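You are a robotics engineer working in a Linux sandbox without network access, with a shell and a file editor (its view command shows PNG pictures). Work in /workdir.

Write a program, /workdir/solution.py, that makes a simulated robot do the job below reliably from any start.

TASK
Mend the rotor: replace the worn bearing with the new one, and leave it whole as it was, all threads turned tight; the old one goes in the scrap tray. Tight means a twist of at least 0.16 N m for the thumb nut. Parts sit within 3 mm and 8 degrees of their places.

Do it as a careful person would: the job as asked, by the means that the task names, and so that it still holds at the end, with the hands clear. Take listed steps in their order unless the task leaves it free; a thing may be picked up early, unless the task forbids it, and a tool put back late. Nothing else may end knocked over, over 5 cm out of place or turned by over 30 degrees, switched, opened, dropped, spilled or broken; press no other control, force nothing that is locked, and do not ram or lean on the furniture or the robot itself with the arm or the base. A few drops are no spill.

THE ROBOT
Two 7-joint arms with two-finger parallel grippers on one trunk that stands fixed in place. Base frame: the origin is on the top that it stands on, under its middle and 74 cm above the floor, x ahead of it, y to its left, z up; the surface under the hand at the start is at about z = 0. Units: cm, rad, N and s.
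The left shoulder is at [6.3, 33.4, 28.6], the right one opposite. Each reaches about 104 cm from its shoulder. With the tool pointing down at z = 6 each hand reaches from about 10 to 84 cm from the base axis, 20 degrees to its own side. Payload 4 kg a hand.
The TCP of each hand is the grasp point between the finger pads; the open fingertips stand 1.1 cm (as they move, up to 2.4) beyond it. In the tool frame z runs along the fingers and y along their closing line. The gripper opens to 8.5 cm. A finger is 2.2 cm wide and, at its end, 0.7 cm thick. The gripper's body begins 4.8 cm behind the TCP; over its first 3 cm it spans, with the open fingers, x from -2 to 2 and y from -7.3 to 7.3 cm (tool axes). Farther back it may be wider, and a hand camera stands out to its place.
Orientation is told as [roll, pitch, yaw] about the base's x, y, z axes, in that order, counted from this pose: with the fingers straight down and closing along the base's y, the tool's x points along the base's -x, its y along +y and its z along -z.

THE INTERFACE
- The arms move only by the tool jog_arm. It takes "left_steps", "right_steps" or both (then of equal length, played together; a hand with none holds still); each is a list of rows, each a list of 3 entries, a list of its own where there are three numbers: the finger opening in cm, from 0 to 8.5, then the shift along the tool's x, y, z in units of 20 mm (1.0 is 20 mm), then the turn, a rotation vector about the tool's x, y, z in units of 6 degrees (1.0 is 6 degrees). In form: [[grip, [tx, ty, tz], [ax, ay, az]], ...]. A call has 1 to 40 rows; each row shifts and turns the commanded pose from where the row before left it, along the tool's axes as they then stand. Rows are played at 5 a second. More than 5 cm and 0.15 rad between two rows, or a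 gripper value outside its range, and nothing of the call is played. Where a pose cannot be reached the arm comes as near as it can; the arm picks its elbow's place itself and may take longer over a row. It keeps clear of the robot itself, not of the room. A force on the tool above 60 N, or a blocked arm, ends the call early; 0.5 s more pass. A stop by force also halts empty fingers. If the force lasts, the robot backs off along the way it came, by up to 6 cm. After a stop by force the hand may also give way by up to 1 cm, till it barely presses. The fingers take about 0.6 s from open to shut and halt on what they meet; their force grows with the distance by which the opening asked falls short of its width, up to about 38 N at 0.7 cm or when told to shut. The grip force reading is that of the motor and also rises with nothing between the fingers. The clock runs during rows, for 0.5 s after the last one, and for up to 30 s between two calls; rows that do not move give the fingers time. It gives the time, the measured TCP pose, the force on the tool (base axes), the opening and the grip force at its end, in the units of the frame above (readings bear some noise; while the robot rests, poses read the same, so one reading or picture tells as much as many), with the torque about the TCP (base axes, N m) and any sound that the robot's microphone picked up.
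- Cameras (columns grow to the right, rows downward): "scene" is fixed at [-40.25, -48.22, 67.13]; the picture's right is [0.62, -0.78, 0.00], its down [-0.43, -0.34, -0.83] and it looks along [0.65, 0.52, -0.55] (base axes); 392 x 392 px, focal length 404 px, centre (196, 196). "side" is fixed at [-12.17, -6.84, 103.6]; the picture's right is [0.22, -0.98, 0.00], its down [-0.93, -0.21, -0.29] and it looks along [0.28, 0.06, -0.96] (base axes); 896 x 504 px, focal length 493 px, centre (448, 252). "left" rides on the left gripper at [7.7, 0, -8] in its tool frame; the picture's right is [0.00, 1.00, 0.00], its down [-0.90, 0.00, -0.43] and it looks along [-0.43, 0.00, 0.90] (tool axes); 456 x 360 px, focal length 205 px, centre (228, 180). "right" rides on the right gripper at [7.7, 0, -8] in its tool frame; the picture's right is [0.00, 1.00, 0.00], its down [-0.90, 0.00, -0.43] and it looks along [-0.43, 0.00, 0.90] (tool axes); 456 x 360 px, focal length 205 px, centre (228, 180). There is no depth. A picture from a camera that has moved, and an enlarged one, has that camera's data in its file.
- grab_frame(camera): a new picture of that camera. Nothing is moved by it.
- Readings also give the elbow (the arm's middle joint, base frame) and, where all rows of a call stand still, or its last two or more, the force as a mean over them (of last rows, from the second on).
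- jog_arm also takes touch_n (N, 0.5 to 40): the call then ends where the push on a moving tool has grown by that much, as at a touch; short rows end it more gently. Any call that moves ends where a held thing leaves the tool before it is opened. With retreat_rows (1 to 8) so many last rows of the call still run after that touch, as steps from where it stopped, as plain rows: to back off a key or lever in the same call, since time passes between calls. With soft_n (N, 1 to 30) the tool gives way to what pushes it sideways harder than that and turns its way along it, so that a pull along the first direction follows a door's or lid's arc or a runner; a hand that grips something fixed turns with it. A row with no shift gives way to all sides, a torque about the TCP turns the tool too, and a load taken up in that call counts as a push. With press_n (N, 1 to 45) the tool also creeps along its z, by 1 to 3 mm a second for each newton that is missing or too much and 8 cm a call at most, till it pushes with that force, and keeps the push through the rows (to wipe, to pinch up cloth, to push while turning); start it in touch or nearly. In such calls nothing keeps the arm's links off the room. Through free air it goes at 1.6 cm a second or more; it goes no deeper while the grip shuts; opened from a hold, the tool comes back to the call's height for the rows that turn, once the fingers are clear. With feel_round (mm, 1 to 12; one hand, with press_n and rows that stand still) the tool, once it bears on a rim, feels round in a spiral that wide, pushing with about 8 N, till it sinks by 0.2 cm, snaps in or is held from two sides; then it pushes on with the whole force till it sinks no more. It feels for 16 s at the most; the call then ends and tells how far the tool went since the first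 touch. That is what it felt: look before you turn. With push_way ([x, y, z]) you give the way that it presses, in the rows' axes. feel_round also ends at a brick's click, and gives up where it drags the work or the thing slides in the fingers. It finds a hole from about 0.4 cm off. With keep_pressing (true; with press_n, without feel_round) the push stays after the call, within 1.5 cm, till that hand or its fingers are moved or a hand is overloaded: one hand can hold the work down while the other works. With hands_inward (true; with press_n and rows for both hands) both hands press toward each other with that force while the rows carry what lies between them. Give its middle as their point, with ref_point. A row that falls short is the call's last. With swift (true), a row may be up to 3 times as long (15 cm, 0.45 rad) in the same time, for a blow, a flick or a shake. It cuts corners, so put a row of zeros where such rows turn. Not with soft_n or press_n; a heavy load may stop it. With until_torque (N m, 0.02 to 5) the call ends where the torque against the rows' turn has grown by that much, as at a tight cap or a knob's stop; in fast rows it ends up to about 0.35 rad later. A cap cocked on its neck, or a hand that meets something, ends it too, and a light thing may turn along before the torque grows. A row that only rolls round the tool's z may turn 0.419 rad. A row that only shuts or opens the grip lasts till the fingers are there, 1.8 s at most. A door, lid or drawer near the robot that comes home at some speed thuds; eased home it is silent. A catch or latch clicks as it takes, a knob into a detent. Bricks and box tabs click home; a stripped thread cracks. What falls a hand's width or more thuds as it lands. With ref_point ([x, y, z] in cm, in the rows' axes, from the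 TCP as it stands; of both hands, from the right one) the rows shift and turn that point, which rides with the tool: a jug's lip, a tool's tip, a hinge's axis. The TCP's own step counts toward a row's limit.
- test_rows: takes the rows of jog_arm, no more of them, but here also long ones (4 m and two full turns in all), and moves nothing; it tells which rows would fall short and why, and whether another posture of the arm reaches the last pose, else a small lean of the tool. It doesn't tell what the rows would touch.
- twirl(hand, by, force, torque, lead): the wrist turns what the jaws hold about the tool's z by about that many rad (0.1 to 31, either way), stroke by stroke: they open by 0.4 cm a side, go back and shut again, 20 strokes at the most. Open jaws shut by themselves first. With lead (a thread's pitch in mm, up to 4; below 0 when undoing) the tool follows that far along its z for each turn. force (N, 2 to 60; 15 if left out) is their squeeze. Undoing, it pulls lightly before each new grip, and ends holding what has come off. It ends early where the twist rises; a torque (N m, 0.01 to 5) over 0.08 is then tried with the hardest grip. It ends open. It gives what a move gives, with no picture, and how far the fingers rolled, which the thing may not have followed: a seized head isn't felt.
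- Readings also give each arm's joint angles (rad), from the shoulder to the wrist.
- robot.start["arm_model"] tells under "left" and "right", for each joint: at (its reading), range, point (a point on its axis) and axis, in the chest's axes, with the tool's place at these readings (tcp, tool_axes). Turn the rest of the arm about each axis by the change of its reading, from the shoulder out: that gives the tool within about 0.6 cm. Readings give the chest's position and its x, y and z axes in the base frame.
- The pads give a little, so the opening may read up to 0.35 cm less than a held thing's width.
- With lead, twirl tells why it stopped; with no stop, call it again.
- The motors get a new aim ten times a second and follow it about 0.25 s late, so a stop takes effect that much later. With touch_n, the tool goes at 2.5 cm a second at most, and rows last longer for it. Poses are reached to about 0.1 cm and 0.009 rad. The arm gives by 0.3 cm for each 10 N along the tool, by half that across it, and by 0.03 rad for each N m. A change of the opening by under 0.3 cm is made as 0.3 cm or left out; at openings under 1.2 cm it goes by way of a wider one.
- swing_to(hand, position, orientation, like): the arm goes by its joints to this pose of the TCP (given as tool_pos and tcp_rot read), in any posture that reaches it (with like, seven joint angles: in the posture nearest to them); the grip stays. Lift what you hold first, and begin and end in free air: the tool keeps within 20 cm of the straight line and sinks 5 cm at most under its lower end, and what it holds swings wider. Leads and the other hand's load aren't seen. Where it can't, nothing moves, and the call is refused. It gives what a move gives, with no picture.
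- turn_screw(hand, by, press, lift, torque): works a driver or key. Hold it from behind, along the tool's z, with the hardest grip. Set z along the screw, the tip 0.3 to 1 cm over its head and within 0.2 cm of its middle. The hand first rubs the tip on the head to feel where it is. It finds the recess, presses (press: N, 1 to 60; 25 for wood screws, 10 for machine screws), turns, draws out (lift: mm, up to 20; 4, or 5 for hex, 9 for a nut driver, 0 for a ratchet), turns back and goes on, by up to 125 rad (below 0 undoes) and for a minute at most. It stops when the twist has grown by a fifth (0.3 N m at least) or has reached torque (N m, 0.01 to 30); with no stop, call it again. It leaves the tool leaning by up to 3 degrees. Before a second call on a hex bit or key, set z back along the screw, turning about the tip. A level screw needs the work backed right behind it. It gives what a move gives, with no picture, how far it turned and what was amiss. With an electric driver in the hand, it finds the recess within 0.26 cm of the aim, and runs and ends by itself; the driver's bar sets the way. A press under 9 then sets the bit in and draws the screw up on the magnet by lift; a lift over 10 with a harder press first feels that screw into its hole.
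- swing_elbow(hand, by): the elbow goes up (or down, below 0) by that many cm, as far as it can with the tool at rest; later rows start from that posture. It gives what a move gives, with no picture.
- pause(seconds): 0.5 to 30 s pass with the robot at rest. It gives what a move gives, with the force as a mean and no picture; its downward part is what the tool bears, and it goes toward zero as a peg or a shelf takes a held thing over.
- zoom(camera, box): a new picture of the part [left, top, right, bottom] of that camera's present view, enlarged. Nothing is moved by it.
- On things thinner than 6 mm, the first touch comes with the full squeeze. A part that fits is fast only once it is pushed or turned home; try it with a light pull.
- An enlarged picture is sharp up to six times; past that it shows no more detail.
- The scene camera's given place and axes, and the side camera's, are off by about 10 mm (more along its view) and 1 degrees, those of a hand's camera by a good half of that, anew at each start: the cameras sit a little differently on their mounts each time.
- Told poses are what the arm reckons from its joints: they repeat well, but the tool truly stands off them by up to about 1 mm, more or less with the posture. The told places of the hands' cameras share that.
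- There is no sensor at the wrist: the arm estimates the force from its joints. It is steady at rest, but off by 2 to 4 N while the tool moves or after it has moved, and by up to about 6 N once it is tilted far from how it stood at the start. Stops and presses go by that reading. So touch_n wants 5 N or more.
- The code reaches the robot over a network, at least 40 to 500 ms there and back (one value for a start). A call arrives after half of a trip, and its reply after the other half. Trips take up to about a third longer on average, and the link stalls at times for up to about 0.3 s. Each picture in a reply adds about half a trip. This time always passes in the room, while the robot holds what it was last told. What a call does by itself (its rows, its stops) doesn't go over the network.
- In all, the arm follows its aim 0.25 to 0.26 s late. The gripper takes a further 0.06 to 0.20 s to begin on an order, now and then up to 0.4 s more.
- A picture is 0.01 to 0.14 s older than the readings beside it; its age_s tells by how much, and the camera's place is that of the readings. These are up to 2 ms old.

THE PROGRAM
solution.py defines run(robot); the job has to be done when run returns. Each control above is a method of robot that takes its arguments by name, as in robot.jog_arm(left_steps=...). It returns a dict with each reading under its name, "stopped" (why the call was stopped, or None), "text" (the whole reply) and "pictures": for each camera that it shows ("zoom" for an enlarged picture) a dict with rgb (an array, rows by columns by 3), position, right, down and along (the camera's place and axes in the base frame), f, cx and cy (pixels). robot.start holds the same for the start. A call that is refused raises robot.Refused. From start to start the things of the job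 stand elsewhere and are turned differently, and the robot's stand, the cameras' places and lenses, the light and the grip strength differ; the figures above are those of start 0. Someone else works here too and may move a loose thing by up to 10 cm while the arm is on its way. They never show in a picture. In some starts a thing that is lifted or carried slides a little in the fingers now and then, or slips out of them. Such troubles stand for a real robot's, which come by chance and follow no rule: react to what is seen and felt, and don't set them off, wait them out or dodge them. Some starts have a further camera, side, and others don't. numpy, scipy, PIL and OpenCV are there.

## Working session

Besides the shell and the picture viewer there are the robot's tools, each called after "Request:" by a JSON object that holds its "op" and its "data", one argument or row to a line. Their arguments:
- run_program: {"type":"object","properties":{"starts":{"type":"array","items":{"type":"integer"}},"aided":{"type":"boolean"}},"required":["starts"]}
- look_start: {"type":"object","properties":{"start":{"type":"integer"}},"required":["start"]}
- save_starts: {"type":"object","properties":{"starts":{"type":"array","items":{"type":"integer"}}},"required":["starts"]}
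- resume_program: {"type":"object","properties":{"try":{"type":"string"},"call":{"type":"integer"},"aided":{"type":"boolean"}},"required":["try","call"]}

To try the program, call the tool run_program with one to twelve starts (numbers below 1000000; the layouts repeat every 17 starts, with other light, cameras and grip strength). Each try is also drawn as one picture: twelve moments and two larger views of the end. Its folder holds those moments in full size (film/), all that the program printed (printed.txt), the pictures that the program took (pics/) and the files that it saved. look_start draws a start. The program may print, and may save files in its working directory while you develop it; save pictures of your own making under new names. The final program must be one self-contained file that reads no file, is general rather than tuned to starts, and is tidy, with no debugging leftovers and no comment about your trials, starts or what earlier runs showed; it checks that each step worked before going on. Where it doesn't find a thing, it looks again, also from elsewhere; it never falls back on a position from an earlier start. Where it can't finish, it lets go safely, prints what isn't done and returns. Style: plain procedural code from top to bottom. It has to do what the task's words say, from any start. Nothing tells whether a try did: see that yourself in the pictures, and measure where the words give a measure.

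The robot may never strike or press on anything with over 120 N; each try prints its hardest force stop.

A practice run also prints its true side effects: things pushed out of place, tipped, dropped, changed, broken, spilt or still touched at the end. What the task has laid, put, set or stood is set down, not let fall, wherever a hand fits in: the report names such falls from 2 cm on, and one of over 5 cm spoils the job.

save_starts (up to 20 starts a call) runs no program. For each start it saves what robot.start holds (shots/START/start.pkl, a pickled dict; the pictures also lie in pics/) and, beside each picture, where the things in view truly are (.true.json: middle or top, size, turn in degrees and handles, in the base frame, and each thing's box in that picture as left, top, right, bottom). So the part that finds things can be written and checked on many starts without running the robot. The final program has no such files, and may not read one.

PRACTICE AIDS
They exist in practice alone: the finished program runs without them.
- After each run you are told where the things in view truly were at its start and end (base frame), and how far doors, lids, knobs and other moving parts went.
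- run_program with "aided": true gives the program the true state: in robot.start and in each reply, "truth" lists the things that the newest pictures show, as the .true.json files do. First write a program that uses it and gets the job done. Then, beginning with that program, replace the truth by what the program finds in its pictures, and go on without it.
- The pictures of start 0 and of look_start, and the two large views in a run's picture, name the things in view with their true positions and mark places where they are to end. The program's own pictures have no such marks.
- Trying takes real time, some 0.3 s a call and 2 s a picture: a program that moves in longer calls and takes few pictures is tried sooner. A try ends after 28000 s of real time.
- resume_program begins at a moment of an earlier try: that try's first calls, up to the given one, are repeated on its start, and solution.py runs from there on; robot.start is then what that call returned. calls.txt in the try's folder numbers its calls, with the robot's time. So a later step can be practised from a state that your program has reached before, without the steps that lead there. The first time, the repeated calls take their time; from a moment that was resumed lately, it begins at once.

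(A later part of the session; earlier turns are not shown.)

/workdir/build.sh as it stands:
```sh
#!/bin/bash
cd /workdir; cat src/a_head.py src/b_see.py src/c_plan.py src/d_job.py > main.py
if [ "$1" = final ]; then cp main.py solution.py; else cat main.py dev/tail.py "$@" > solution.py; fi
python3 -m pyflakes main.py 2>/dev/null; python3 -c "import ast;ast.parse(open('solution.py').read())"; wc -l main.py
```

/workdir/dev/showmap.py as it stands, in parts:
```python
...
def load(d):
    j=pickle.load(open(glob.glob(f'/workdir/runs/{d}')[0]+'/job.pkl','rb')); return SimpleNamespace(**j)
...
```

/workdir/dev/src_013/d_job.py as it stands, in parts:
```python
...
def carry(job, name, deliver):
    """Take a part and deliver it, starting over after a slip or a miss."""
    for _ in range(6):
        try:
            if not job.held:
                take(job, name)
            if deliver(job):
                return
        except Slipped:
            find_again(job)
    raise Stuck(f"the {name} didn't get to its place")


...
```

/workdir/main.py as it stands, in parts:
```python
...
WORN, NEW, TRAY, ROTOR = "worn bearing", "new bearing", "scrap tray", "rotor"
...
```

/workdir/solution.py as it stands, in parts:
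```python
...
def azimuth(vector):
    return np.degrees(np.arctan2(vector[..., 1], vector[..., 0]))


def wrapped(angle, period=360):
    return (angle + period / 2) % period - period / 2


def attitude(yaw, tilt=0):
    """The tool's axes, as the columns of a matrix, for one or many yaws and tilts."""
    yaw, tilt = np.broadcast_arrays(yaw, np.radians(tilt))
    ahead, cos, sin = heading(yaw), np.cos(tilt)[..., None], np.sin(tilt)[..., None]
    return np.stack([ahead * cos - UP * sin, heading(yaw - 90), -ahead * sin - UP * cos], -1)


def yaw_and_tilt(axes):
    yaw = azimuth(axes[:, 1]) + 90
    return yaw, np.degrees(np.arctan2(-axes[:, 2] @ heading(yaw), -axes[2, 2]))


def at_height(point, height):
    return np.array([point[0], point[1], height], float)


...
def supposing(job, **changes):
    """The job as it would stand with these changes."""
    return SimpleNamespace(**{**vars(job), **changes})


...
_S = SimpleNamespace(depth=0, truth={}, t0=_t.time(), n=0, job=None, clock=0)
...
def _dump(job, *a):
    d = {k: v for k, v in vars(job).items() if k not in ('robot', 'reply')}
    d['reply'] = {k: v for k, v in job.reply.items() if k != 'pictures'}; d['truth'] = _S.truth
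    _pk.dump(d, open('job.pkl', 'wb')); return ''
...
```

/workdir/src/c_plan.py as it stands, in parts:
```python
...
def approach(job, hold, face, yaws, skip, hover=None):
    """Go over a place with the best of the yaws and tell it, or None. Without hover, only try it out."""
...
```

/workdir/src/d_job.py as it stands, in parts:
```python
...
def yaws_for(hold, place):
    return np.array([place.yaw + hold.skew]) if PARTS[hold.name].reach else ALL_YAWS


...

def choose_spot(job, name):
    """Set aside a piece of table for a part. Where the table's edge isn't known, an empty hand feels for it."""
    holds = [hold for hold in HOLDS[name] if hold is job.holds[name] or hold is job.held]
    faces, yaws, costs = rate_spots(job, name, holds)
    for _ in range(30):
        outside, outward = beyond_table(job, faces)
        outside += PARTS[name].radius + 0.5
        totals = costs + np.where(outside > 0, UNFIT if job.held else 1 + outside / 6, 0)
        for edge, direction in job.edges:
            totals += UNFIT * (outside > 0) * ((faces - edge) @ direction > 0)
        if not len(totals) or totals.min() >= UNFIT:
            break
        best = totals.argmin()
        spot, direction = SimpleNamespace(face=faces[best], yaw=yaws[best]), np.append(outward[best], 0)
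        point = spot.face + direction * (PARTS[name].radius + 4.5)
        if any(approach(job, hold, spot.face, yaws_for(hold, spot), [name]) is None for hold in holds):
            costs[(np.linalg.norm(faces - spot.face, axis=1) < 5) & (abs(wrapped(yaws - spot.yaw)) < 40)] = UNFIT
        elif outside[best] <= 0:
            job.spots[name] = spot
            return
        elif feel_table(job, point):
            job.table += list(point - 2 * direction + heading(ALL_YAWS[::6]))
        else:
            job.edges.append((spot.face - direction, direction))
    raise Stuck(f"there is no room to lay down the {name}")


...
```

```bash
cd /workdir; cat > dev/mock.py <<'E'
"""Runs the program against a fake robot (no physics) with the pictures of an earlier run, to catch Python errors."""
import sys, pickle, glob, os; sys.path.insert(0,'/workdir'); os.chdir('/tmp')
import numpy as np
from types import SimpleNamespace
from scipy.spatial.transform import Rotation
import solution as m
run=sys.argv[1]; n=int(run.split('start')[1])%17
old=SimpleNamespace(**pickle.load(open(glob.glob(f'/workdir/runs/{run}')[0]+'/job.pkl','rb')))
st=pickle.load(open(f'/workdir/shots/{n}/start.pkl','rb'))
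class R:
    class Refused(Exception): pass
    def __init__(s):
        s.start=st; s.r={k:v for k,v in st.items()}; s.r['stopped']=None; s.r['text']=''; s.r['clock']=0; s.turn=0; s.w=8.5
    def pose(s,h): return np.array(s.r[h+'_tool_pos'],float), Rotation.from_euler('xyz',s.r[h+'_tcp_rot']).as_matrix()@m.attitude(180)
    def put(s,h,p,A):
        j=m._S.job; s.r=dict(s.r); s.r[h+'_tool_pos']=p.tolist(); s.r[h+'_tcp_rot']=Rotation.from_matrix(A@m.attitude(180).T).as_euler('xyz').tolist()
        f=m.azimuth(p-m.HAND_LENGTH*A[:,2]-j.bases[h]); q=list(s.r[h+'_joint angles']); q[6]=np.radians(m.wrapped(m.yaw_and_tilt(A)[0]-f))*j.senses[h]
        s.r[h+'_joint angles']=q; s.r[h+'_elbow']=(j.bases[h]+[0,0,60]).tolist()
    def jog_arm(s,left_steps=None,right_steps=None,**k):
        h='left' if left_steps else 'right'; p,A=s.pose(h); j=m._S.job; s.r=dict(s.r,stopped=None)
        rows=left_steps or right_steps; assert len(rows)<=40
        for g,t,a in rows:
            assert np.linalg.norm(t)*2<=5 and 0<=g<=8.5
            assert np.radians(np.linalg.norm(a)*6)<=(0.15 if np.hypot(*a[:2])>1e-3 else 0.419),a
            p=p+A@np.array(t)*2; A=A@Rotation.from_rotvec(np.radians(np.array(a)*6)).as_matrix()
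        if k.get('touch_n')==5: p[2]+=0.6; s.r['stopped']='touch'
        s.put(h,p,A); s.r[h+'_width']=g if g else s.w; s.r['clock']+=0.5+0.2*len(rows)
        s.r[h+'_moment']=[0,0,0.3 if g==0 else 0]; s.r[h+'_grasp_force']=30
        return s.r
    def test_rows(s,**k): return {'text':'every row is in reach'}
    def swing_to(s,hand,position,orientation,like):
        s.put(hand,np.array(position),Rotation.from_euler('xyz',orientation).as_matrix()@m.attitude(180)); return s.r
    def grab_frame(s,camera): return {'pictures':st['pictures'],'text':''}
    def zoom(s,camera,box): return {'pictures':{'zoom':st['pictures'][camera]},'text':''}
rob=R()
_g=m.grip
def grip(job,hold): rob.w=hold.width; return _g(job,hold)
m.grip=grip
m.find_face=lambda job,view,name,guess,search: guess
m.arm_yaw=lambda job,views,name,face,guess=None,span=0: old.seats[name].yaw if guess is None else guess
m.tray_outline=lambda job,view,guess: old.places[m.TRAY]
def sight(job,s,search): s.append(0); job.spindle=old.spindle
m.sight_nut=sight
_u=m.update_map
def um(job):
    t=m.supposing(job,overviews=old.overviews,mount_fault=old.mount_fault); _u(t); job.big_room,job.bare_room=t.big_room,t.bare_room; job.mount_fault=old.mount_fault; m._dump(t)
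m.update_map=um
_b=m.best_spots
m.best_spots=lambda job,views,name: [m.at_height(old.truth[name]['centre'],1.2)] if name!=m.NUT else [old.spindle]
cnt=[0]
def free(job): cnt[0]+=1; return cnt[0]==10
m.nut_is_free=free
m.run(rob)
m._dump(m._S.job)
E
for r in 013_start12 013_start16 013_start3 013_start6; do echo == $r; /usr/bin/time -f %es python3 dev/mock.py $r; grep "choose_spot\|choose_hold\|feel_t\|choose_str" /tmp/log.txt | cut -c14-150 | sed 's/(.*) ->/ ->/' | awk '!s[$0]++' | tr -s ' '| tr '\n' ';'; echo; done
```

```text
== 013_start12

== 013_start16

== 013_start3

== 013_start6
bash: /usr/bin/time: No such file or directory
grep: /tmp/log.txt: No such file or directory
bash: /usr/bin/time: No such file or directory
grep: /tmp/log.txt: No such file or directory
bash: /usr/bin/time: No such file or directory
grep: /tmp/log.txt: No such file or directory
bash: /usr/bin/time: No such file or directory
grep: /tmp/log.txt: No such file or directory
```

```bash
cd /workdir; cat > dev/mk.sh <<'E'
#!/bin/bash
cd /workdir; for r in "$@"; do echo == $r; python3 dev/mock.py $r; grep "choose_spot\|choose_hold\|feel_t\|choose_str\|END" /tmp/log.txt | cut -c14-190 | sed 's/(\([a-z ]*\).*) ->/(\1)/; s/choose_//; s/None//' | awk '!s[$0]++' | tr -s ' '| tr '\n' ';'; echo; mkdir -p runs/mock_${r#*_}; cp /tmp/job.pkl runs/mock_${r#*_}/; done
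E
chmod +x dev/mk.sh; dev/mk.sh 013_start12 013_start16 013_start3 013_start6 013_start0 012_start9
```

```text
== 013_start12
Traceback (most recent call last):
  File "/workdir/solution.py", line 1383, in run
    try: _run(_Robot(robot))
         ~~~~^^^^^^^^^^^^^^^
  File "/workdir/solution.py", line 1298, in run
    action(job, *details)
    ~~~~~~^^^^^^^^^^^^^^^
  File "/workdir/solution.py", line 1263, in get_ready
    job.first_guesses = {name: best_spots(job, views, name) for name in (NEW, TRAY)}
                               ~~~~~~~~~~^^^^^^^^^^^^^^^^^^
  File "/workdir/dev/mock.py", line 49, in <lambda>
    m.best_spots=lambda job,views,name: [m.at_height(old.truth[name]['centre'],1.2)] if name!=m.NUT else [old.spindle]
                                                     ~~~~~~~~~~~~~~~^^^^^^^^^^
KeyError: 'centre'

END real 0 cpu 2;
== 013_start16
The rotor is mended and the worn bearing lies in the scrap tray.
 hold(wash arm) <hold wash arm t0 a-3.8 s180> ; hold(rinse arm) <hold rinse arm t0 a0 s0> ; hold(slide ring) <hold slide ring t0 a0 s0> ; hold(spacer) <hold spacer t0 a0 s0> ; hold(worn bearing) <hold worn bearing t-30 a0 s0> ; hold(new bearing) <hold new bearing t-30 a0 s0> ; strokes() <hold thumb nut t0 a0 s0> [-193.64 26.36]; feel_table() True ; spot(wash arm) <place [24.24 -3.03 2.6 ] 90.0>; spot(rinse arm) <place [34.24 -1.03 2. ] 270.0>; spot(thumb nut) <place [ 16.24 -23.03 1.7 ] 0.0>; spot(slide ring) <place [ 24.24 -27.03 0.8 ] 0.0>; spot(spacer) <place [ 30.24 -17.03 2. ] 0.0>; hold(rinse arm) <hold rinse arm t0 a0 s0> ; hold(slide ring) <hold slide ring t0 a0 s0> ; hold(spacer) <hold spacer t0 a0 s0> ; hold(wash arm) <hold wash arm t0 a-3.8 s180> ; hold(worn bearing) <hold worn bearing t-30 a0 s0> ; hold(new bearing) <hold new bearing t-30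 a0 s0> ; hold(thumb nut) <hold thumb nut t0 a0 s0> ;END real 11 cpu 11;
== 013_start3
The rotor is mended and the worn bearing lies in the scrap tray.
 hold(wash arm) <hold wash arm t-30 a3.8 s0> ; hold(rinse arm) <hold rinse arm t-30 a0 s202> ; hold(slide ring) <hold slide ring t-40 a0 s0> ; hold(spacer) <hold spacer t-40 a0 s0> ; hold(worn bearing) <hold worn bearing t-40 a0 s0> ; hold(new bearing) <hold new bearing t-40 a0 s0> ; strokes() <hold thumb nut t-40 a0 s0> [-185.57 -45.57]; spot(wash arm) <place [ 2.47 13.08 2.6 ] 0.0>; spot(rinse arm) <place [ 26.47 -28.92 2. ] 90.0>; spot(thumb nut) <place [18.47 1.08 1.7 ] 0.0>; feel_table() False ; feel_table() True ; spot(slide ring) <place [ 38.47 -40.92 0.8 ] 0.0>; spot(spacer) <place [ 34.47 -24.92 2. ] 0.0>; hold(rinse arm) <hold rinse arm t-30 a0 s202> ; hold(slide ring) <hold slide ring t-40 a0 s0> ; hold(spacer) <hold spacer t-40 a0 s0> ; hold(wash arm) <hold wash arm t-30 a3.8 s0> ; hold(worn bearing) <hold worn bearing t-40 a0 s0> ; hold(new bearing) <hold new bearing t-40 a0 s0> ; hold(thumb nut) <hold thumb nut t-40 a0 s0> ;END real 9 cpu 10;
== 013_start6
The rotor is mended and the worn bearing lies in the scrap tray.
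 hold(wash arm) <hold wash arm t0 a3.8 s0> ; hold(rinse arm) <hold rinse arm t0 a0 s180> ; hold(slide ring) <hold slide ring t0 a0 s0> ; hold(spacer) <hold spacer t0 a0 s0> ; hold(worn bearing) <hold worn bearing t-30 a0 s0> ; hold(new bearing) <hold new bearing t-30 a0 s0> ; strokes() <hold thumb nut t0 a0 s0> [-32.03 187.97]; feel_table() True ; spot(wash arm) <place [27.17 18.03 2.6 ] 105.0>; spot(rinse arm) <place [27.17 -5.97 2. ] 210.0>; spot(thumb nut) <place [ 1.17 18.03 1.7 ] 0.0>; spot(slide ring) <place [ 29.17 -13.97 0.8 ] 0.0>; spot(spacer) <place [21.17 20.03 2. ] 0.0>; hold(rinse arm) <hold rinse arm t0 a0 s180> ; hold(slide ring) <hold slide ring t0 a0 s0> ; hold(spacer) <hold spacer t0 a0 s0> ; hold(wash arm) <hold wash arm t0 a3.8 s0> ; hold(worn bearing) <hold worn bearing t-30 a0 s0> ; hold(new bearing) <hold new bearing t-30 a0 s0> ; hold(thumb nut) <hold thumb nut t0 a0 s0> ;END real 9 cpu 9;
== 013_start0
The rotor is mended and the worn bearing lies in the scrap tray.
 hold(wash arm) <hold wash arm t0 a-3.8 s0> ; hold(rinse arm) <hold rinse arm t0 a0 s0> ; hold(slide ring) <hold slide ring t0 a0 s0> ; hold(spacer) <hold spacer t0 a0 s0> ; hold(worn bearing) <hold worn bearing t-30 a0 s0> ; hold(new bearing) <hold new bearing t-30 a0 s0> ; strokes() <hold thumb nut t0 a0 s0> [-194.32 25.68]; spot(wash arm) <place [17.78 6.99 2.6 ] 315.0>; feel_table() True ; spot(rinse arm) <place [ 21.78 -21.01 2. ] 270.0>; spot(thumb nut) <place [ 1.78 -15.01 1.7 ] 0.0>; spot(slide ring) <place [23.78 12.99 0.8 ] 0.0>; feel_table() False ; spot(spacer) <place [29.78 6.99 2. ] 0.0>; hold(rinse arm) <hold rinse arm t0 a0 s0> ; hold(slide ring) <hold slide ring t0 a0 s0> ; hold(spacer) <hold spacer t0 a0 s0> ; hold(wash arm) <hold wash arm t0 a-3.8 s0> ; hold(worn bearing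) <hold worn bearing t-30 a0 s0> ; hold(new bearing) <hold new bearing t-30 a0 s0> ; hold(thumb nut) <hold thumb nut t0 a0 s0> ;END real 9 cpu 9;
== 012_start9
The rotor is mended and the worn bearing lies in the scrap tray.
 hold(wash arm) <hold wash arm t0 a3.8 s180> ; hold(rinse arm) <hold rinse arm t0 a0 s0> ; hold(slide ring) <hold slide ring t0 a0 s0> ; hold(spacer) <hold spacer t0 a0 s0> ; hold(worn bearing) <hold worn bearing t-30 a0 s0> ; hold(new bearing) <hold new bearing t-30 a0 s0> ; strokes() <hold thumb nut t0 a0 s0> [-184.37 35.63]; feel_table() True ; spot(wash arm) <place [27.21 8.05 2.6 ] 105.0>; spot(rinse arm) <place [ 23.21 -19.95 2. ] 15.0>; spot(thumb nut) <place [ 27.21 -11.95 1.7 ] 0.0>; spot(slide ring) <place [ 21.21 -27.95 0.8 ] 0.0>; spot(spacer) <place [ 9.21 -17.95 2. ] 0.0>; hold(rinse arm) <hold rinse arm t0 a0 s0> ; hold(slide ring) <hold slide ring t0 a0 s0> ; hold(spacer) <hold spacer t0 a0 s0> ; hold(wash arm) <hold wash arm t0 a3.8 s180> ; hold(worn bearing) <hold worn bearing t-30 a0 s0> ; hold(new bearing) <hold new bearing t-30 a0 s0> ; hold(thumb nut) <hold thumb nut t0 a0 s0> ;END real 7 cpu 8;Traceback (most recent call last):
  File "/workdir/dev/mock.py", line 54, in <module>
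    m._dump(m._S.job)
    ~~~~~~~^^^^^^^^^^
  File "/workdir/solution.py", line 1346, in _dump
    d = {k: v for k, v in vars(job).items() if k not in ('robot', 'reply')}
                          ~~~~^^^^^
TypeError: vars() argument must have __dict__ attribute
cp: cannot stat '/tmp/job.pkl': No such file or directory
```

```bash
cd /workdir; sed -i "s/old.truth\[name\]\['centre'\]/old.truth[name].get('centre',old.truth[name].get('top'))/" dev/mock.py; dev/mk.sh 013_start12; grep "choose_\|test:" runs/013_start3/log.txt | cut -c1-170 | head -50
```

```text
== 013_start12
Stopped: there is no room to lay down the rinse arm.
Not done: take off the rinse arm; take off the slide ring; take off the spacer; take off the wash arm; put the worn bearing in the scrap tray; fit the new bearing; fit the wash arm; fit the spacer; fit the slide ring; fit the rinse arm; start the thumb nut; tighten the thumb nut; check the rotor.
The rinse arm stays in the hand.
 hold(wash arm) <hold wash arm t0 a3.8 s0> ; hold(rinse arm) <hold rinse arm t0 a0 s180> ; hold(slide ring) <hold slide ring t0 a0 s0> ; hold(spacer) <hold spacer t0 a0 s0> ; hold(worn bearing) <hold worn bearing t-30 a0 s0> ; hold(new bearing) <hold new bearing t-30 a0 s0> ; strokes() <hold thumb nut t0 a0 s0> [ 92.87 252.87]; spot(wash arm) <place [19.47 23.81 2.6 ] 105.0>; feel_table() True ; spot(rinse arm) <place [-20.53 -2.19 2. ] 75.0>; spot(thumb nut) <place [11.47 7.81 1.7 ] 0.0>; spot(slide ring) <place [15.47 13.81 0.8 ] 0.0>; spot(spacer) <place [ -6.53 -10.19 2. ] 0.0>; hold(rinse arm) <hold rinse arm t0 a0 s180> ;END real 6 cpu 7;
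  54.3 #45     choose_hold(wash arm) -> <hold wash arm t-30 a3.8 s0> 
  54.3 #46     choose_hold(rinse arm) -> <hold rinse arm t-30 a0 s202> 
  54.3 #47     choose_hold(slide ring) -> <hold slide ring t-40 a0 s0> 
  54.3 #48     choose_hold(spacer) -> <hold spacer t-40 a0 s0> 
  54.3 #50     choose_hold(worn bearing) -> <hold worn bearing t-30 a0 s0> 
  54.3 #52     choose_hold(new bearing) -> <hold new bearing t-40 a0 s0> 
  54.3 #55          test: (row 16: the arm would meet the robot's body; short by 0.0 cm and 0.052 rad; no clear posture reaches the last
  54.3 #59          test: (row 18: the arm would meet the robot's body; short by 0.1 cm and 0.052 rad; no clear posture reaches the last
  54.3 #61     choose_strokes() -> None <hold thumb nut t-40 a0 s0> [-175.57  -45.57]
  54.3 #62     choose_spot(wash arm) -> None <place [ 2.47 13.08  2.6 ] 0.0>
  54.3 #63     choose_spot(rinse arm) -> None <place [ 26.47 -28.92   2.  ] 83.0>
  54.3 #64     choose_spot(thumb nut) -> None <place [18.47  1.08  1.7 ] 45.0>
  76.4 #75     choose_spot(slide ring) -> None <place [ 34.47 -20.92   0.8 ] 0.0>
  76.4 #76     choose_spot(spacer) -> None <place [ 22.47 -20.92   2.  ] 315.0>
```

```bash
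cd /workdir; grep -n "rinse" /tmp/log.txt | cut -c1-200 | sed -n 1,24p; grep "rinse" runs/013_start12/log.txt | cut -c1-200 | sed -n 1,24p
```

```text
13:  39.6 #42     end survey -> None S=[ 3.47 17.81  0.  ]  fault=[ 0.1  -0.12 -0.54  0.87 -0.32  0.19] rinse 47.5  wash 46.0 
20:  47.6 #54       approach(<hold rinse arm t0 a0 s180>, [ 3.47 17.81 12.1 ], [227.5], [rotor]) -> 227.50 q=[0.84 0.38 0.01 1.26 0.   1.5  0.68]
21:  47.6 #54     choose_hold(rinse arm, <place [ 3.47 17.81 12.1 ] 47.5>, [rotor]) -> <hold rinse arm t0 a0 s180> 
34:  47.6 #64       approach(<hold rinse arm t0 a0 s180>, [-20.53  -2.19   2.  ], [255.], [rinse arm]) -> 255.00 q=[0.84 0.38 0.01 1.26 0.   1.5  0.68]
35:  47.6 #64         approach(<hold slide ring t0 a0 s0>, [-26.61  -3.39   0.8 ], <(24,)>, [thumb nut,rinse arm,slide ring], 2.00) -> None q=[0.84 0.38 0.01 1.26 0.   1.5  0.68]
36:  53.3 #68         approach(<hold slide ring t-30 a0 s0>, [-26.61  -3.39   0.8 ], <(24,)>, [thumb nut,rinse arm,slide ring], 2.00) -> 75.00 q=[ 0.84  0.38  0.01  1.26  0.    1.5  -1.47]
39:  58.6 #72       approach(<hold rinse arm t0 a0 s180>, [-20.53  -2.19   2.  ], [255.], [rinse arm]) -> 255.00 q=[ 0.84  0.38  0.01  1.26  0.    1.5  -1.47]
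40:  58.6 #72     choose_spot(rinse arm) -> None <place [-20.53  -2.19   2.  ] 75.0>
98: 152.2 #129  carry(rinse arm, lay_aside)
99: 152.2 #129    take(rinse arm)
100: 152.2 #130        approach(<hold rinse arm t0 a0 s180>, [ 3.47 17.81 12.1 ], [227.5], [rotor]) -> 227.50 q=[0.84 0.38 0.01 1.26 0.   1.5  1.7 ]
101: 152.2 #130      choose_hold(rinse arm, <place [ 3.47 17.81 12.1 ] 47.5>, [rotor]) -> <hold rinse arm t0 a0 s180> 
102: 154.8 #133      approach(<hold rinse arm t0 a0 s180>, [ 3.47 17.81 12.1 ], [227.5], [rotor], 3.20) -> 227.50 q=[0.84 0.38 0.01 1.26 0.   1.5  2.35]
103: 157.9 #137      grip(<hold rinse arm t0 a0 s180>) -> True p=[ 3.47 17.81 12.87] F=[0. 0. 0.] M=[0.  0.  0.3] w=3.4 g=30.0 
105: 159.4 #138      approach(<hold rinse arm t0 a0 s180>, [-20.53  -2.19   2.  ], [255.], [rinse arm], 3.30) -> None q=[0.84 0.38 0.01 1.26 0.   1.5  2.35]
109: 159.4 #138  rinse arm 
  59.1 #37     arm_yaw([<view right>,<view right>,<view right>], rinse arm, [ 3.47 17.81 12.1 ]) -> 47.50 TRUE [3.4, 17.8, 11.3] yaw -133.0 tilt 0
  59.1 #37     end survey -> None S=[ 3.47 17.81  0.  ] TRUE [3.4, 17.8, 13.1] yaw -135.0 tilt 0 fault=[ 0.1  -0.12 -0.54  0.87 -0.32  0.19] rinse 47.5 TRUE [3.4, 17.8, 11.3] yaw -133.0 tilt 0 wash 46
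  76.0 #49       approach(<hold rinse arm t0 a0 s180>, [ 3.47 17.81 12.1 ], [227.5], [rotor]) -> 227.50 q=[ 1.25  0.77  0.01  0.92 -0.01  1.45 -0.41]
  76.0 #49     choose_hold(rinse arm) -> <hold rinse arm t0 a0 s180> 
  76.0 #53       approach(<hold worn bearing t-30 a0 s0>, [31.76 32.52  1.6 ], <(24,)>, [thumb nut,rinse arm,slide ring]) -> 75.00 q=[ 1.25  0.77  0.01  0.92 -0.01  1.45 -0.41]
  76.0 #57       approach(<hold new bearing t-40 a0 s0>, [ 3.62 -8.36  1.2 ], <(24,)>, [thumb nut,rinse arm,slide ring]) -> 165.00 q=[ 1.25  0.77  0.01  0.92 -0.01  1.45 -0.41]
  76.0 #62       approach(<hold rinse arm t0 a0 s180>, [-20.53  -2.19   2.  ], [75.], [rinse arm]) -> None q=[ 1.25  0.77  0.01  0.92 -0.01  1.45 -0.41]
  76.0 #62       approach(<hold rinse arm t0 a0 s180>, [-20.53  -2.19   2.  ], [255.], [rinse arm]) -> None q=[ 1.25  0.77  0.01  0.92 -0.01  1.45 -0.41]
  76.0 #63       approach(<hold rinse arm t0 a0 s180>, [-8.53 19.81  2.  ], [75.], [rinse arm]) -> 75.00 q=[ 1.25  0.77  0.01  0.92 -0.01  1.45 -0.41]
  76.0 #63         approach(<hold slide ring t0 a0 s0>, [-14.61  21.01   0.8 ], <(24,)>, [thumb nut,rinse arm,slide ring], 2.00) -> None q=[ 1.25  0.77  0.01  0.92 -0.01  1.45 -0.41]
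  94.5 #68         approach(<hold slide ring t-30 a0 s0>, [-14.61  21.01   0.8 ], <(24,)>, [thumb nut,rinse arm,slide ring], 2.00) -> 150.00 q=[ 1.41  0.86 -0.48  1.78 -0.26  0.24  1.19]
 100.8 #72       approach(<hold rinse arm t0 a0 s180>, [-8.53 19.81  2.  ], [75.], [rinse arm]) -> 75.00 q=[ 1.41  0.58 -0.47  1.67 -0.24  0.61  1.03]
 100.8 #72     choose_spot(rinse arm) -> None <place [-8.53 19.81  2.  ] -105.0>
 306.4 #171  carry(rinse arm, lay_aside)
 306.4 #171    take(rinse arm)
 312.6 #175      approach(<hold rinse arm t0 a0 s180>, [ 3.47 17.81 12.1 ], [227.5], [rotor], 3.20) -> 227.50 q=[ 1.39  0.64 -0.37  1.5   0.25  1.05  2.14]
 312.6 #176      arm_yaw([<view right>], rinse arm, [ 3.47 17.81 12.1 ], 47.50, 12) -> 46.50 TRUE [3.4, 17.8, 11.3] yaw -133.0 tilt 0
 318.7 #179      grip(<hold rinse arm t0 a0 s180>) -> True p=[ 3.56 17.91 12.85] F=[-0.9 -0.9  0.2] M=[-0.03 -0.32  0.1 ] w=3.4 g=30.5 TRUE [3.4, 17.8, 11.4] yaw -133.0 tilt 0
 329.1 #184      approach(<hold rinse arm t0 a0 s180>, [-8.53 19.81  2.  ], [75.], [rinse arm], 3.30) -> 75.00 q=[ 1.78  0.83 -0.1   1.45  0.09  0.87 -0.59]
 335.6 #187      let_go() -> None Mz=0.12 rinse arm: TRUE [-8.5, 19.9, 1.3] yaw 76.0 tilt 0
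 466.3 #261  rinse arm TRUE [-8.5, 19.9, 1.3] yaw 76.0 tilt 0
```

```bash
cd /workdir; cat > dev/ed.py <<'E'
def sub(path, old, new, count=1):
    s=open(path).read()
    assert s.count(old)>=1, (path, old)
    assert count!=1 or s.count(old)==1, ('multi', old)
    open(path,'w').write(s.replace(old,new))
def func(path, name, new):
    s=open(path).read()
    i=s.index(f'def {name}('); j=s.find('\n\n\n',i)
    if j<0: j=len(s)-1
    open(path,'w').write(s[:i]+new.strip('\n')+s[j:])
A,B,C,D=[f'/workdir/src/{n}.py' for n in ('a_head','b_see','c_plan','d_job')]
T='/workdir/dev/tail.py'
E
python3 - <<'E'
import sys; sys.path.insert(0,'/workdir/dev')
from ed import *
sub(D,'''        if any(approach(job, hold, spot.face, yaws_for(hold, spot), [name]) is None for hold in holds):
''','''        if not job.held and np.linalg.norm((job.pos - job.spindle)[:2]) > 6:
            approach(job, holds[0], job.seats[name].face, yaws_for(holds[0], job.seats[name]), [ROTOR], 99)
        if not all(can_bring(job, hold, spot) for hold in holds):
''')
sub(D,'''def choose_spot(job, name):''','''def can_bring(job, hold, spot):
    return approach(supposing(job, held=hold), hold, spot.face, yaws_for(hold, spot), [hold.name]) is not None


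def choose_spot(job, name):''')
sub(D,'''        if not job.held and np.linalg.norm((job.pos - job.spindle)[:2]) > 6:
''','''        if not job.held:
''')
E
./build.sh; dev/mk.sh 013_start12 013_start16 013_start3 013_start6 013_start0 013_start13 012_start9 | cut -c1-1000 | sed 's/hold(.*strokes/strokes/; s/; hold(.*//'
```

```text
1310 main.py
== 013_start12
The rotor is mended and the worn bearing lies in the scrap tray.
 strokes() <hold thumb nut t0 a0 s0> [ 92.87 252.87]; spot(wash arm) <place [19.47 23.81 2.6 ] 105.0>; feel_table() True ; spot(rinse arm) <place [-8.53 19.81 2. ] 255.0>; spot(thumb nut) <place [11.47 7.81 1.7 ] 0.0>; spot(slide ring) <place [15.47 13.81 0.8 ] 0.0>; spot(spacer) <place [27.47 19.81 2. ] 0.0>
== 013_start16
The rotor is mended and the worn bearing lies in the scrap tray.
 strokes() <hold thumb nut t0 a0 s0> [-193.64 26.36]; feel_table() True ; spot(wash arm) <place [24.24 -3.03 2.6 ] 90.0>; spot(rinse arm) <place [34.24 -1.03 2. ] 270.0>; spot(thumb nut) <place [ 16.24 -23.03 1.7 ] 0.0>; spot(slide ring) <place [ 24.24 -27.03 0.8 ] 0.0>; spot(spacer) <place [ 30.24 -17.03 2. ] 0.0>
== 013_start3
The rotor is mended and the worn bearing lies in the scrap tray.
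 strokes() <hold thumb nut t-40 a0 s0> [-185.57 -45.57]; spot(wash arm) <place [ 2.47 13.08 2.6 ] 0.0>; spot(rinse arm) <place [ 26.47 -28.92 2. ] 90.0>; spot(thumb nut) <place [18.47 1.08 1.7 ] 0.0>; feel_table() False ; feel_table() True ; spot(slide ring) <place [ 38.47 -40.92 0.8 ] 0.0>; spot(spacer) <place [ 34.47 -24.92 2. ] 0.0>
== 013_start6
The rotor is mended and the worn bearing lies in the scrap tray.
 strokes() <hold thumb nut t0 a0 s0> [-32.03 187.97]; feel_table() True ; spot(wash arm) <place [27.17 18.03 2.6 ] 105.0>; spot(rinse arm) <place [27.17 -5.97 2. ] 210.0>; spot(thumb nut) <place [ 1.17 18.03 1.7 ] 0.0>; spot(slide ring) <place [ 29.17 -13.97 0.8 ] 0.0>; spot(spacer) <place [21.17 20.03 2. ] 0.0>
== 013_start0
The rotor is mended and the worn bearing lies in the scrap tray.
 strokes() <hold thumb nut t0 a0 s0> [-194.32 25.68]; spot(wash arm) <place [17.78 6.99 2.6 ] 315.0>; feel_table() True ; spot(rinse arm) <place [ 21.78 -21.01 2. ] 270.0>; spot(thumb nut) <place [ 1.78 -15.01 1.7 ] 0.0>; spot(slide ring) <place [23.78 12.99 0.8 ] 0.0>; feel_table() False ; spot(spacer) <place [29.78 6.99 2. ] 0.0>
== 013_start13
The rotor is mended and the worn bearing lies in the scrap tray.
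 strokes() <hold thumb nut t0 a0 s0> [-193.3 26.7]; spot(wash arm) <place [23.88 1.88 2.6 ] 105.0>; spot(rinse arm) <place [27.88 11.88 2. ] 300.0>; spot(thumb nut) <place [ 1.88 -16.12 1.7 ] 0.0>; spot(slide ring) <place [ 13.88 -20.12 0.8 ] 0.0>; spot(spacer) <place [ 1.88 -10.12 2. ] 0.0>
== 012_start9
The rotor is mended and the worn bearing lies in the scrap tray.
 strokes() <hold thumb nut t0 a0 s0> [-184.37 35.63]; feel_table() True ; spot(wash arm) <place [27.21 8.05 2.6 ] 105.0>; spot(rinse arm) <place [ 23.21 -19.95 2. ] 15.0>; spot(thumb nut) <place [ 27.21 -11.95 1.7 ] 0.0>; spot(slide ring) <place [ 21.21 -27.95 0.8 ] 0.0>; spot(spacer) <place [ 9.21 -17.95 2. ] 0.0>
```

Request:
{"op": "run_program", "data": {
  "starts": [0,3,12,13,16,6,9,1,2,4,5,7],
  "aided": true
}}

```text
start 0: the program ran to its end; ended at 849 s after 504 calls; force stops 0; side effects: none; picture: runs/014_start0/film.png
truly, at the start (base frame, cm): new bearing middle [7.6, -20.1, 0.6], turned -156.0 degrees; wash arm middle [9.8, -5.0, 6.0], turned -90.0 degrees; spacer middle [9.8, -5.0, 8.3], turned -90.0 degrees; slide ring middle [9.8, -5.0, 9.7], turned -90.0 degrees; rinse arm middle [9.8, -5.0, 11.3], turned -65.0 degrees; thumb nut middle [9.8, -5.0, 13.1], turned -90.0 degrees; worn bearing middle [9.8, -5.0, 4.1], turned -90.0 degrees; scrap tray top [24.9, 25.9, 0.4], turned -76.0 degrees; leaflet middle [47.8, 3.0, 13.3], turned -95.0 degrees; lid middle [50.3, -55.0, 10.6], turned -84.0 degrees; soda crystals tub middle [50.3, -55.0, 5.4], turned -84.0 degrees
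truly, at the end (base frame, cm): new bearing middle [9.8, -5.0, 4.1], turned 174.0 degrees; wash arm middle [9.8, -5.0, 6.0], turned -90.0 degrees; spacer middle [9.9, -5.0, 8.3], turned -90.0 degrees; slide ring middle [9.9, -5.0, 9.7], turned -45.0 degrees; rinse arm middle [9.8, -5.0, 11.3], turned -65.0 degrees; thumb nut middle [9.8, -5.0, 13.1], turned 56.0 degrees; worn bearing middle [25.1, 26.1, 1.0], turned -45.0 degrees; scrap tray top [24.9, 25.9, 0.4], turned -76.0 degrees; scrap tray middle [24.9, 25.9, 1.3], turned -76.0 degrees; leaflet middle [47.8, 3.0, 13.3], turned -95.0 degrees
The rotor is mended and the worn bearing lies in the scrap tray.

start 3: the program ran to its end; ended at 769 s after 540 calls; force stops 0; side effects: none; picture: runs/014_start3/film.png
truly, at the start (base frame, cm): new bearing middle [33.1, -32.7, 0.6], turned -63.0 degrees; wash arm middle [10.5, -24.9, 6.0], turned -45.0 degrees; spacer middle [10.5, -24.9, 8.3], turned -45.0 degrees; slide ring middle [10.5, -24.9, 9.7], turned -45.0 degrees; rinse arm middle [10.5, -24.9, 11.3], turned -20.0 degrees; thumb nut middle [10.5, -24.9, 13.1], turned -45.0 degrees; worn bearing middle [10.5, -24.9, 4.1], turned -45.0 degrees; scrap tray top [16.9, -10.1, 0.4], turned 177.0 degrees; leaflet middle [43.7, -6.2, 13.3], turned -51.0 degrees; lid middle [74.5, -31.6, 10.6], turned -39.0 degrees
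truly, at the end (base frame, cm): new bearing middle [10.5, -24.8, 4.1], turned -107.0 degrees; wash arm middle [2.5, 12.9, 1.3], turned -15.0 degrees; spacer middle [34.4, -24.9, 1.0], turned 30.0 degrees; slide ring middle [38.4, -40.9, 0.4], turned 0.0 degrees; rinse arm middle [26.4, -28.9, 1.3], turned 89.0 degrees; thumb nut middle [18.4, 1.1, 0.9], turned 165.0 degrees; worn bearing middle [16.8, -10.1, 1.0], turned 0.0 degrees; scrap tray top [16.9, -10.1, 0.4], turned 177.0 degrees; scrap tray middle [16.9, -10.1, 1.3], turned 177.0 degrees
Stopped: the wash arm didn't get to its place.
Not done: fit the wash arm; fit the spacer; fit the slide ring; fit the rinse arm; start the thumb nut; tighten the thumb nut; check the rotor.

start 12: the program ran to its end; ended at 675 s after 418 calls; force stops 16, the hardest at 91 N; side effects: none; picture: runs/014_start12/film.png
truly, at the start (base frame, cm): new bearing middle [3.5, -8.3, 0.6], turned 48.0 degrees; wash arm middle [3.4, 17.8, 6.0], turned -135.0 degrees; spacer middle [3.4, 17.8, 8.3], turned -135.0 degrees; slide ring middle [3.4, 17.8, 9.7], turned -146.0 degrees; rinse arm middle [3.4, 17.8, 11.3], turned -133.0 degrees; thumb nut middle [3.4, 17.8, 13.1], turned -135.0 degrees; worn bearing middle [3.4, 17.8, 4.1], turned -135.0 degrees; scrap tray top [31.6, 32.6, 0.4], turned -149.0 degrees; leaflet middle [36.5, 1.2, 13.3], turned -147.0 degrees; scrap tray middle [31.6, 32.6, 1.3], turned -149.0 degrees
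truly, at the end (base frame, cm): new bearing middle [3.5, -8.3, 0.6], turned 48.0 degrees; wash arm middle [19.3, 23.9, 1.3], turned -74.0 degrees; spacer middle [15.4, 15.8, 1.0], turned -135.0 degrees; slide ring middle [27.5, 19.8, 0.4], turned -146.0 degrees; rinse arm middle [-8.6, 19.6, 1.3], turned 76.0 degrees; thumb nut middle [13.3, 9.8, 0.9], turned -179.0 degrees; worn bearing middle [3.3, 17.7, 4.1], turned -135.0 degrees; scrap tray top [31.6, 32.6, 0.4], turned -149.0 degrees; scrap tray middle [31.6, 32.6, 1.3], turned -149.0 degrees; leaflet middle [36.5, 1.2, 13.3], turned -147.0 degrees
The thumb nut has slipped from the fingers.
The worn bearing has slipped from the fingers.
Stopped: the worn bearing can't be gripped.
Not done: put the worn bearing in the scrap tray; fit the new bearing; fit the wash arm; fit the spacer; fit the slide ring; fit the rinse arm; start the thumb nut; tighten the thumb nut; check the rotor.

start 13: the program ran to its end; ended at 470 s after 361 calls; force stops 0; side effects: none; picture: runs/014_start13/film.png
truly, at the start (base frame, cm): new bearing middle [22.0, -21.3, 0.6], turned 120.0 degrees; wash arm middle [9.8, 0.0, 6.0], turned -90.0 degrees; spacer middle [9.8, 0.0, 8.3], turned -90.0 degrees; slide ring middle [9.8, 0.0, 9.7], turned -90.0 degrees; rinse arm middle [9.8, 0.0, 11.3], turned -65.0 degrees; thumb nut middle [9.8, 0.0, 13.1], turned -90.0 degrees; scrap tray top [28.7, 26.5, 0.4], turned -66.0 degrees; leaflet middle [50.5, -7.4, 13.3], turned -89.0 degrees; scrap tray middle [28.7, 26.5, 1.3], turned -66.0 degrees
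truly, at the end (base frame, cm): new bearing middle [22.0, -21.3, 0.6], turned 120.0 degrees; wash arm middle [23.8, 2.0, 1.3], turned -75.0 degrees; spacer middle [1.8, -10.1, 1.0], turned -135.0 degrees; slide ring middle [13.9, -20.2, 0.4], turned -120.0 degrees; rinse arm middle [27.8, 14.0, 1.3], turned -60.0 degrees; thumb nut middle [2.1, -16.0, 0.9], turned -17.0 degrees; worn bearing middle [11.9, 13.8, 0.6], turned -90.0 degrees; scrap tray top [28.7, 26.5, 0.4], turned -66.0 degrees; scrap tray middle [28.7, 26.5, 1.3], turned -66.0 degrees; leaflet middle [50.5, -7.4, 13.3], turned -89.0 degrees
Stopped: the scrap tray is nowhere to be seen.
Not done: put the worn bearing in the scrap tray; fit the new bearing; fit the wash arm; fit the spacer; fit the slide ring; fit the rinse arm; start the thumb nut; tighten the thumb nut; check the rotor.

start 16: the program ran to its end; ended at 766 s after 520 calls; force stops 0; side effects: none; picture: runs/014_start16/film.png
truly, at the start (base frame, cm): new bearing middle [14.8, 6.6, 0.6], turned -117.0 degrees; wash arm middle [10.2, -5.0, 6.0], turned 90.0 degrees; slide ring middle [10.2, -5.0, 9.7], turned 90.0 degrees; rinse arm middle [10.2, -5.0, 11.3], turned 115.0 degrees; thumb nut middle [10.2, -5.0, 13.1], turned 90.0 degrees; scrap tray top [3.1, -19.3, 0.4], turned 85.0 degrees
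truly, at the end (base frame, cm): new bearing middle [10.2, -5.1, 4.1], turned -162.0 degrees; wash arm middle [10.2, -5.1, 6.0], turned 91.0 degrees; spacer middle [10.3, -5.0, 8.3], turned 60.0 degrees; slide ring middle [10.1, -5.0, 9.7], turned 135.0 degrees; rinse arm middle [10.1, -5.1, 11.3], turned 112.0 degrees; thumb nut middle [10.2, -5.0, 13.1], turned -2.0 degrees; worn bearing middle [3.1, -19.3, 1.0], turned 105.0 degrees; scrap tray top [3.1, -19.3, 0.4], turned 85.0 degrees; scrap tray middle [3.1, -19.3, 1.3], turned 85.0 degrees; leaflet middle [-18.5, 7.3, 13.3], turned 99.0 degrees
Stopped: the nut can't be gripped.
Not done: tighten the thumb nut; check the rotor.

start 6: the program ran to its end; ended at 905 s after 565 calls; force stops 0; side effects: none; picture: runs/014_start6/film.png
truly, at the start (base frame, cm): new bearing middle [-0.2, 9.5, 0.6], turned -90.0 degrees; wash arm middle [15.2, 10.0, 6.0], turned 90.0 degrees; slide ring middle [15.2, 10.0, 9.7], turned 90.0 degrees; rinse arm middle [15.2, 10.0, 11.3], turned 115.0 degrees; thumb nut middle [15.2, 10.0, 13.1], turned 90.0 degrees; scrap tray top [4.2, -15.8, 0.4], turned 101.0 degrees
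truly, at the end (base frame, cm): new bearing middle [15.3, 10.0, 4.1], turned -98.0 degrees; wash arm middle [15.2, 9.9, 6.0], turned 89.0 degrees; spacer middle [15.3, 10.1, 8.3], turned 165.0 degrees; slide ring middle [15.2, 10.0, 9.7], turned 135.0 degrees; rinse arm middle [15.2, 10.0, 11.3], turned 115.0 degrees; thumb nut middle [15.2, 10.0, 13.1], turned 140.0 degrees; worn bearing middle [4.2, -15.9, 1.0], turned -165.0 degrees; scrap tray top [4.2, -15.8, 0.4], turned 101.0 degrees; scrap tray middle [4.2, -15.8, 1.3], turned 101.0 degrees
The rotor is mended and the worn bearing lies in the scrap tray.

start 9: the program ran to its end; ended at 739 s after 492 calls; force stops 0; side effects: none; picture: runs/014_start9/film.png
truly, at the start (base frame, cm): new bearing middle [11.2, -11.4, 0.6], turned -117.0 degrees; wash arm middle [15.2, 0.0, 6.0], turned 90.0 degrees; slide ring middle [15.2, 0.0, 9.7], turned 90.0 degrees; rinse arm middle [15.2, 0.0, 11.3], turned 115.0 degrees; thumb nut middle [15.2, 0.0, 13.1], turned 90.0 degrees; scrap tray top [0.4, -15.9, 0.4], turned 83.0 degrees
truly, at the end (base frame, cm): new bearing middle [15.3, 0.0, 4.1], turned -116.0 degrees; wash arm middle [15.2, 0.0, 6.0], turned 90.0 degrees; spacer middle [15.2, 0.0, 8.3], turned 90.0 degrees; slide ring middle [15.2, 0.1, 9.7], turned 90.0 degrees; rinse arm middle [15.2, 0.0, 11.3], turned 116.0 degrees; thumb nut middle [15.2, 0.0, 13.1], turned 161.0 degrees; worn bearing middle [0.3, -15.9, 1.0], turned 45.0 degrees; scrap tray top [0.4, -15.9, 0.4], turned 83.0 degrees; scrap tray middle [0.4, -15.9, 1.3], turned 83.0 degrees; leaflet middle [-17.2, 1.2, 13.3], turned 89.0 degrees
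The rotor is mended and the worn bearing lies in the scrap tray.

start 1: the program ran to its end; ended at 719 s after 452 calls; force stops 0; side effects: none; picture: runs/014_start1/film.png
truly, at the start (base frame, cm): new bearing middle [19.3, -12.6, 0.6], turned 50.0 degrees; wash arm middle [9.8, -5.0, 6.0], turned -90.0 degrees; slide ring middle [9.8, -5.0, 9.7], turned -90.0 degrees; rinse arm middle [9.8, -5.0, 11.3], turned -65.0 degrees; thumb nut middle [9.8, -5.0, 13.1], turned -90.0 degrees; scrap tray top [13.1, 13.4, 0.4], turned -64.0 degrees; lid middle [50.3, -55.0, 10.6], turned -84.0 degrees; soda crystals tub middle [50.3, -55.0, 5.4], turned -84.0 degrees; leaflet middle [52.1, -0.1, 13.3], turned -90.0 degrees
truly, at the end (base frame, cm): new bearing middle [9.9, -5.0, 4.1], turned 63.0 degrees; wash arm middle [9.7, -5.0, 6.0], turned -90.0 degrees; spacer middle [9.8, -4.9, 8.3], turned -60.0 degrees; slide ring middle [9.9, -5.0, 9.7], turned -75.0 degrees; rinse arm middle [9.8, -5.0, 11.3], turned -65.0 degrees; thumb nut middle [9.8, -5.0, 13.1], turned -19.0 degrees; worn bearing middle [13.2, 13.4, 1.0], turned -60.0 degrees; scrap tray top [13.1, 13.4, 0.4], turned -64.0 degrees; scrap tray middle [13.1, 13.4, 1.3], turned -64.0 degrees; leaflet middle [52.1, -0.1, 13.3], turned -90.0 degrees
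The rotor is mended and the worn bearing lies in the scrap tray.

start 2: the program ran to its end; ended at 911 s after 591 calls; force stops 0; side effects: none; picture: runs/014_start2/film.png
truly, at the start (base frame, cm): new bearing middle [18.4, 3.4, 0.6], turned -129.0 degrees; wash arm middle [9.8, -5.0, 6.0], turned -90.0 degrees; spacer middle [9.8, -5.0, 8.3], turned -90.0 degrees; slide ring middle [9.8, -5.0, 9.7], turned -90.0 degrees; rinse arm middle [9.8, -5.0, 11.3], turned -65.0 degrees; thumb nut middle [9.8, -5.0, 13.1], turned -90.0 degrees; worn bearing middle [9.8, -5.0, 4.1], turned -90.0 degrees; scrap tray top [18.0, 21.9, 0.4], turned -106.0 degrees; leaflet middle [49.0, 2.1, 13.3], turned -81.0 degrees; scrap tray middle [18.0, 21.9, 1.3], turned -106.0 degrees
truly, at the end (base frame, cm): new bearing middle [9.8, -5.0, 4.1], turned -99.0 degrees; wash arm middle [9.7, -5.0, 6.0], turned -90.0 degrees; spacer middle [9.8, -5.1, 8.3], turned -75.0 degrees; slide ring middle [9.8, -5.1, 9.7], turned -90.0 degrees; rinse arm middle [9.9, -5.0, 11.3], turned -65.0 degrees; thumb nut middle [9.8, -5.0, 13.1], turned 67.0 degrees; worn bearing middle [18.2, 22.0, 1.0], turned -121.0 degrees; scrap tray top [18.0, 21.9, 0.4], turned -106.0 degrees; scrap tray middle [18.0, 21.9, 1.3], turned -106.0 degrees; leaflet middle [49.0, 2.1, 13.3], turned -81.0 degrees
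Stopped: the nut isn't felt to be tight.
Not done: tighten the thumb nut; check the rotor.

start 4: the program ran to its end; ended at 721 s after 494 calls; force stops 0; side effects: none; picture: runs/014_start4/film.png
truly, at the start (base frame, cm): new bearing middle [5.0, -15.3, 0.6], turned -54.0 degrees; wash arm middle [9.8, -5.0, 6.0], turned -90.0 degrees; spacer middle [9.8, -5.0, 8.3], turned -90.0 degrees; slide ring middle [9.8, -5.0, 9.7], turned -90.0 degrees; rinse arm middle [9.8, -5.0, 11.3], turned -65.0 degrees; thumb nut middle [9.8, -5.0, 13.1], turned -90.0 degrees; scrap tray top [21.3, 28.0, 0.4], turned -79.0 degrees; leaflet middle [48.3, -3.0, 13.3], turned -90.0 degrees; lid middle [50.3, -55.0, 10.6], turned -84.0 degrees; soda crystals tub middle [50.3, -55.0, 5.4], turned -84.0 degrees; scrap tray middle [21.3, 28.0, 1.3], turned -79.0 degrees
truly, at the end (base frame, cm): new bearing middle [9.8, -5.0, 4.1], turned -68.0 degrees; wash arm middle [9.8, -5.1, 6.0], turned -90.0 degrees; spacer middle [9.8, -5.0, 8.3], turned -120.0 degrees; slide ring middle [9.8, -5.0, 9.7], turned -90.0 degrees; rinse arm middle [9.8, -5.0, 11.3], turned -64.0 degrees; thumb nut middle [9.8, -5.0, 13.7], turned -62.0 degrees; worn bearing middle [21.4, 28.2, 1.0], turned -45.0 degrees; scrap tray top [21.3, 28.0, 0.4], turned -79.0 degrees; scrap tray middle [21.3, 28.0, 1.3], turned -79.0 degrees; leaflet middle [48.3, -3.0, 13.3], turned -90.0 degrees
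Stopped: the nut can't be gripped.
Not done: tighten the thumb nut; check the rotor.

start 5: the program ran to its end; ended at 707 s after 492 calls; force stops 0; side effects: none; picture: runs/014_start5/film.png
truly, at the start (base frame, cm): new bearing middle [32.3, -21.4, 0.6], turned -148.0 degrees; wash arm middle [9.8, -5.0, 6.0], turned -90.0 degrees; slide ring middle [9.8, -5.0, 9.7], turned -90.0 degrees; rinse arm middle [9.8, -5.0, 11.3], turned -65.0 degrees; thumb nut middle [9.8, -5.0, 13.1], turned -90.0 degrees; scrap tray top [25.0, 20.1, 0.4], turned -58.0 degrees; leaflet middle [50.2, -0.7, 13.3], turned -91.0 degrees; lid middle [50.3, -55.0, 10.6], turned -84.0 degrees
truly, at the end (base frame, cm): new bearing middle [9.8, -5.1, 4.1], turned 61.0 degrees; wash arm middle [9.8, -4.9, 6.0], turned -90.0 degrees; spacer middle [9.8, -5.0, 8.3], turned -90.0 degrees; slide ring middle [9.8, -5.0, 9.7], turned -90.0 degrees; rinse arm middle [9.8, -5.0, 11.3], turned -65.0 degrees; thumb nut middle [9.8, -5.0, 13.1], turned -50.0 degrees; worn bearing middle [25.2, 20.2, 1.0], turned -45.0 degrees; scrap tray top [25.0, 20.1, 0.4], turned -58.0 degrees; scrap tray middle [25.0, 20.1, 1.3], turned -58.0 degrees; leaflet middle [50.2, -0.7, 13.3], turned -91.0 degrees
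The rotor is mended and the worn bearing lies in the scrap tray.

start 7: the program ran to its end; ended at 775 s after 535 calls; force stops 0; side effects: none; picture: runs/014_start7/film.png
truly, at the start (base frame, cm): new bearing middle [27.5, -18.5, 0.6], turned 72.0 degrees; wash arm middle [9.8, 5.0, 6.0], turned -90.0 degrees; spacer middle [9.8, 5.0, 8.3], turned -90.0 degrees; slide ring middle [9.8, 5.0, 9.7], turned -90.0 degrees; rinse arm middle [9.8, 5.0, 11.3], turned -65.0 degrees; thumb nut middle [9.8, 5.0, 13.1], turned -90.0 degrees; scrap tray top [23.6, 25.1, 0.4], turned -127.0 degrees; leaflet middle [50.0, -6.7, 13.3], turned -97.0 degrees; scrap tray middle [23.6, 25.1, 1.3], turned -127.0 degrees
truly, at the end (base frame, cm): new bearing middle [9.8, 4.9, 4.1], turned -48.0 degrees; wash arm middle [9.8, 5.1, 6.0], turned -90.0 degrees; spacer middle [9.8, 5.1, 8.3], turned -135.0 degrees; slide ring middle [9.9, 5.1, 9.7], turned 165.0 degrees; rinse arm middle [9.8, 5.1, 11.3], turned -65.0 degrees; thumb nut middle [9.8, 5.0, 13.1], turned 10.0 degrees; worn bearing middle [23.5, 25.2, 1.0], turned -166.0 degrees; scrap tray top [23.6, 25.1, 0.4], turned -127.0 degrees; scrap tray middle [23.6, 25.1, 1.3], turned -127.0 degrees; leaflet middle [50.0, -6.7, 13.3], turned -97.0 degrees
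The rotor is mended and the worn bearing lies in the scrap tray.
```

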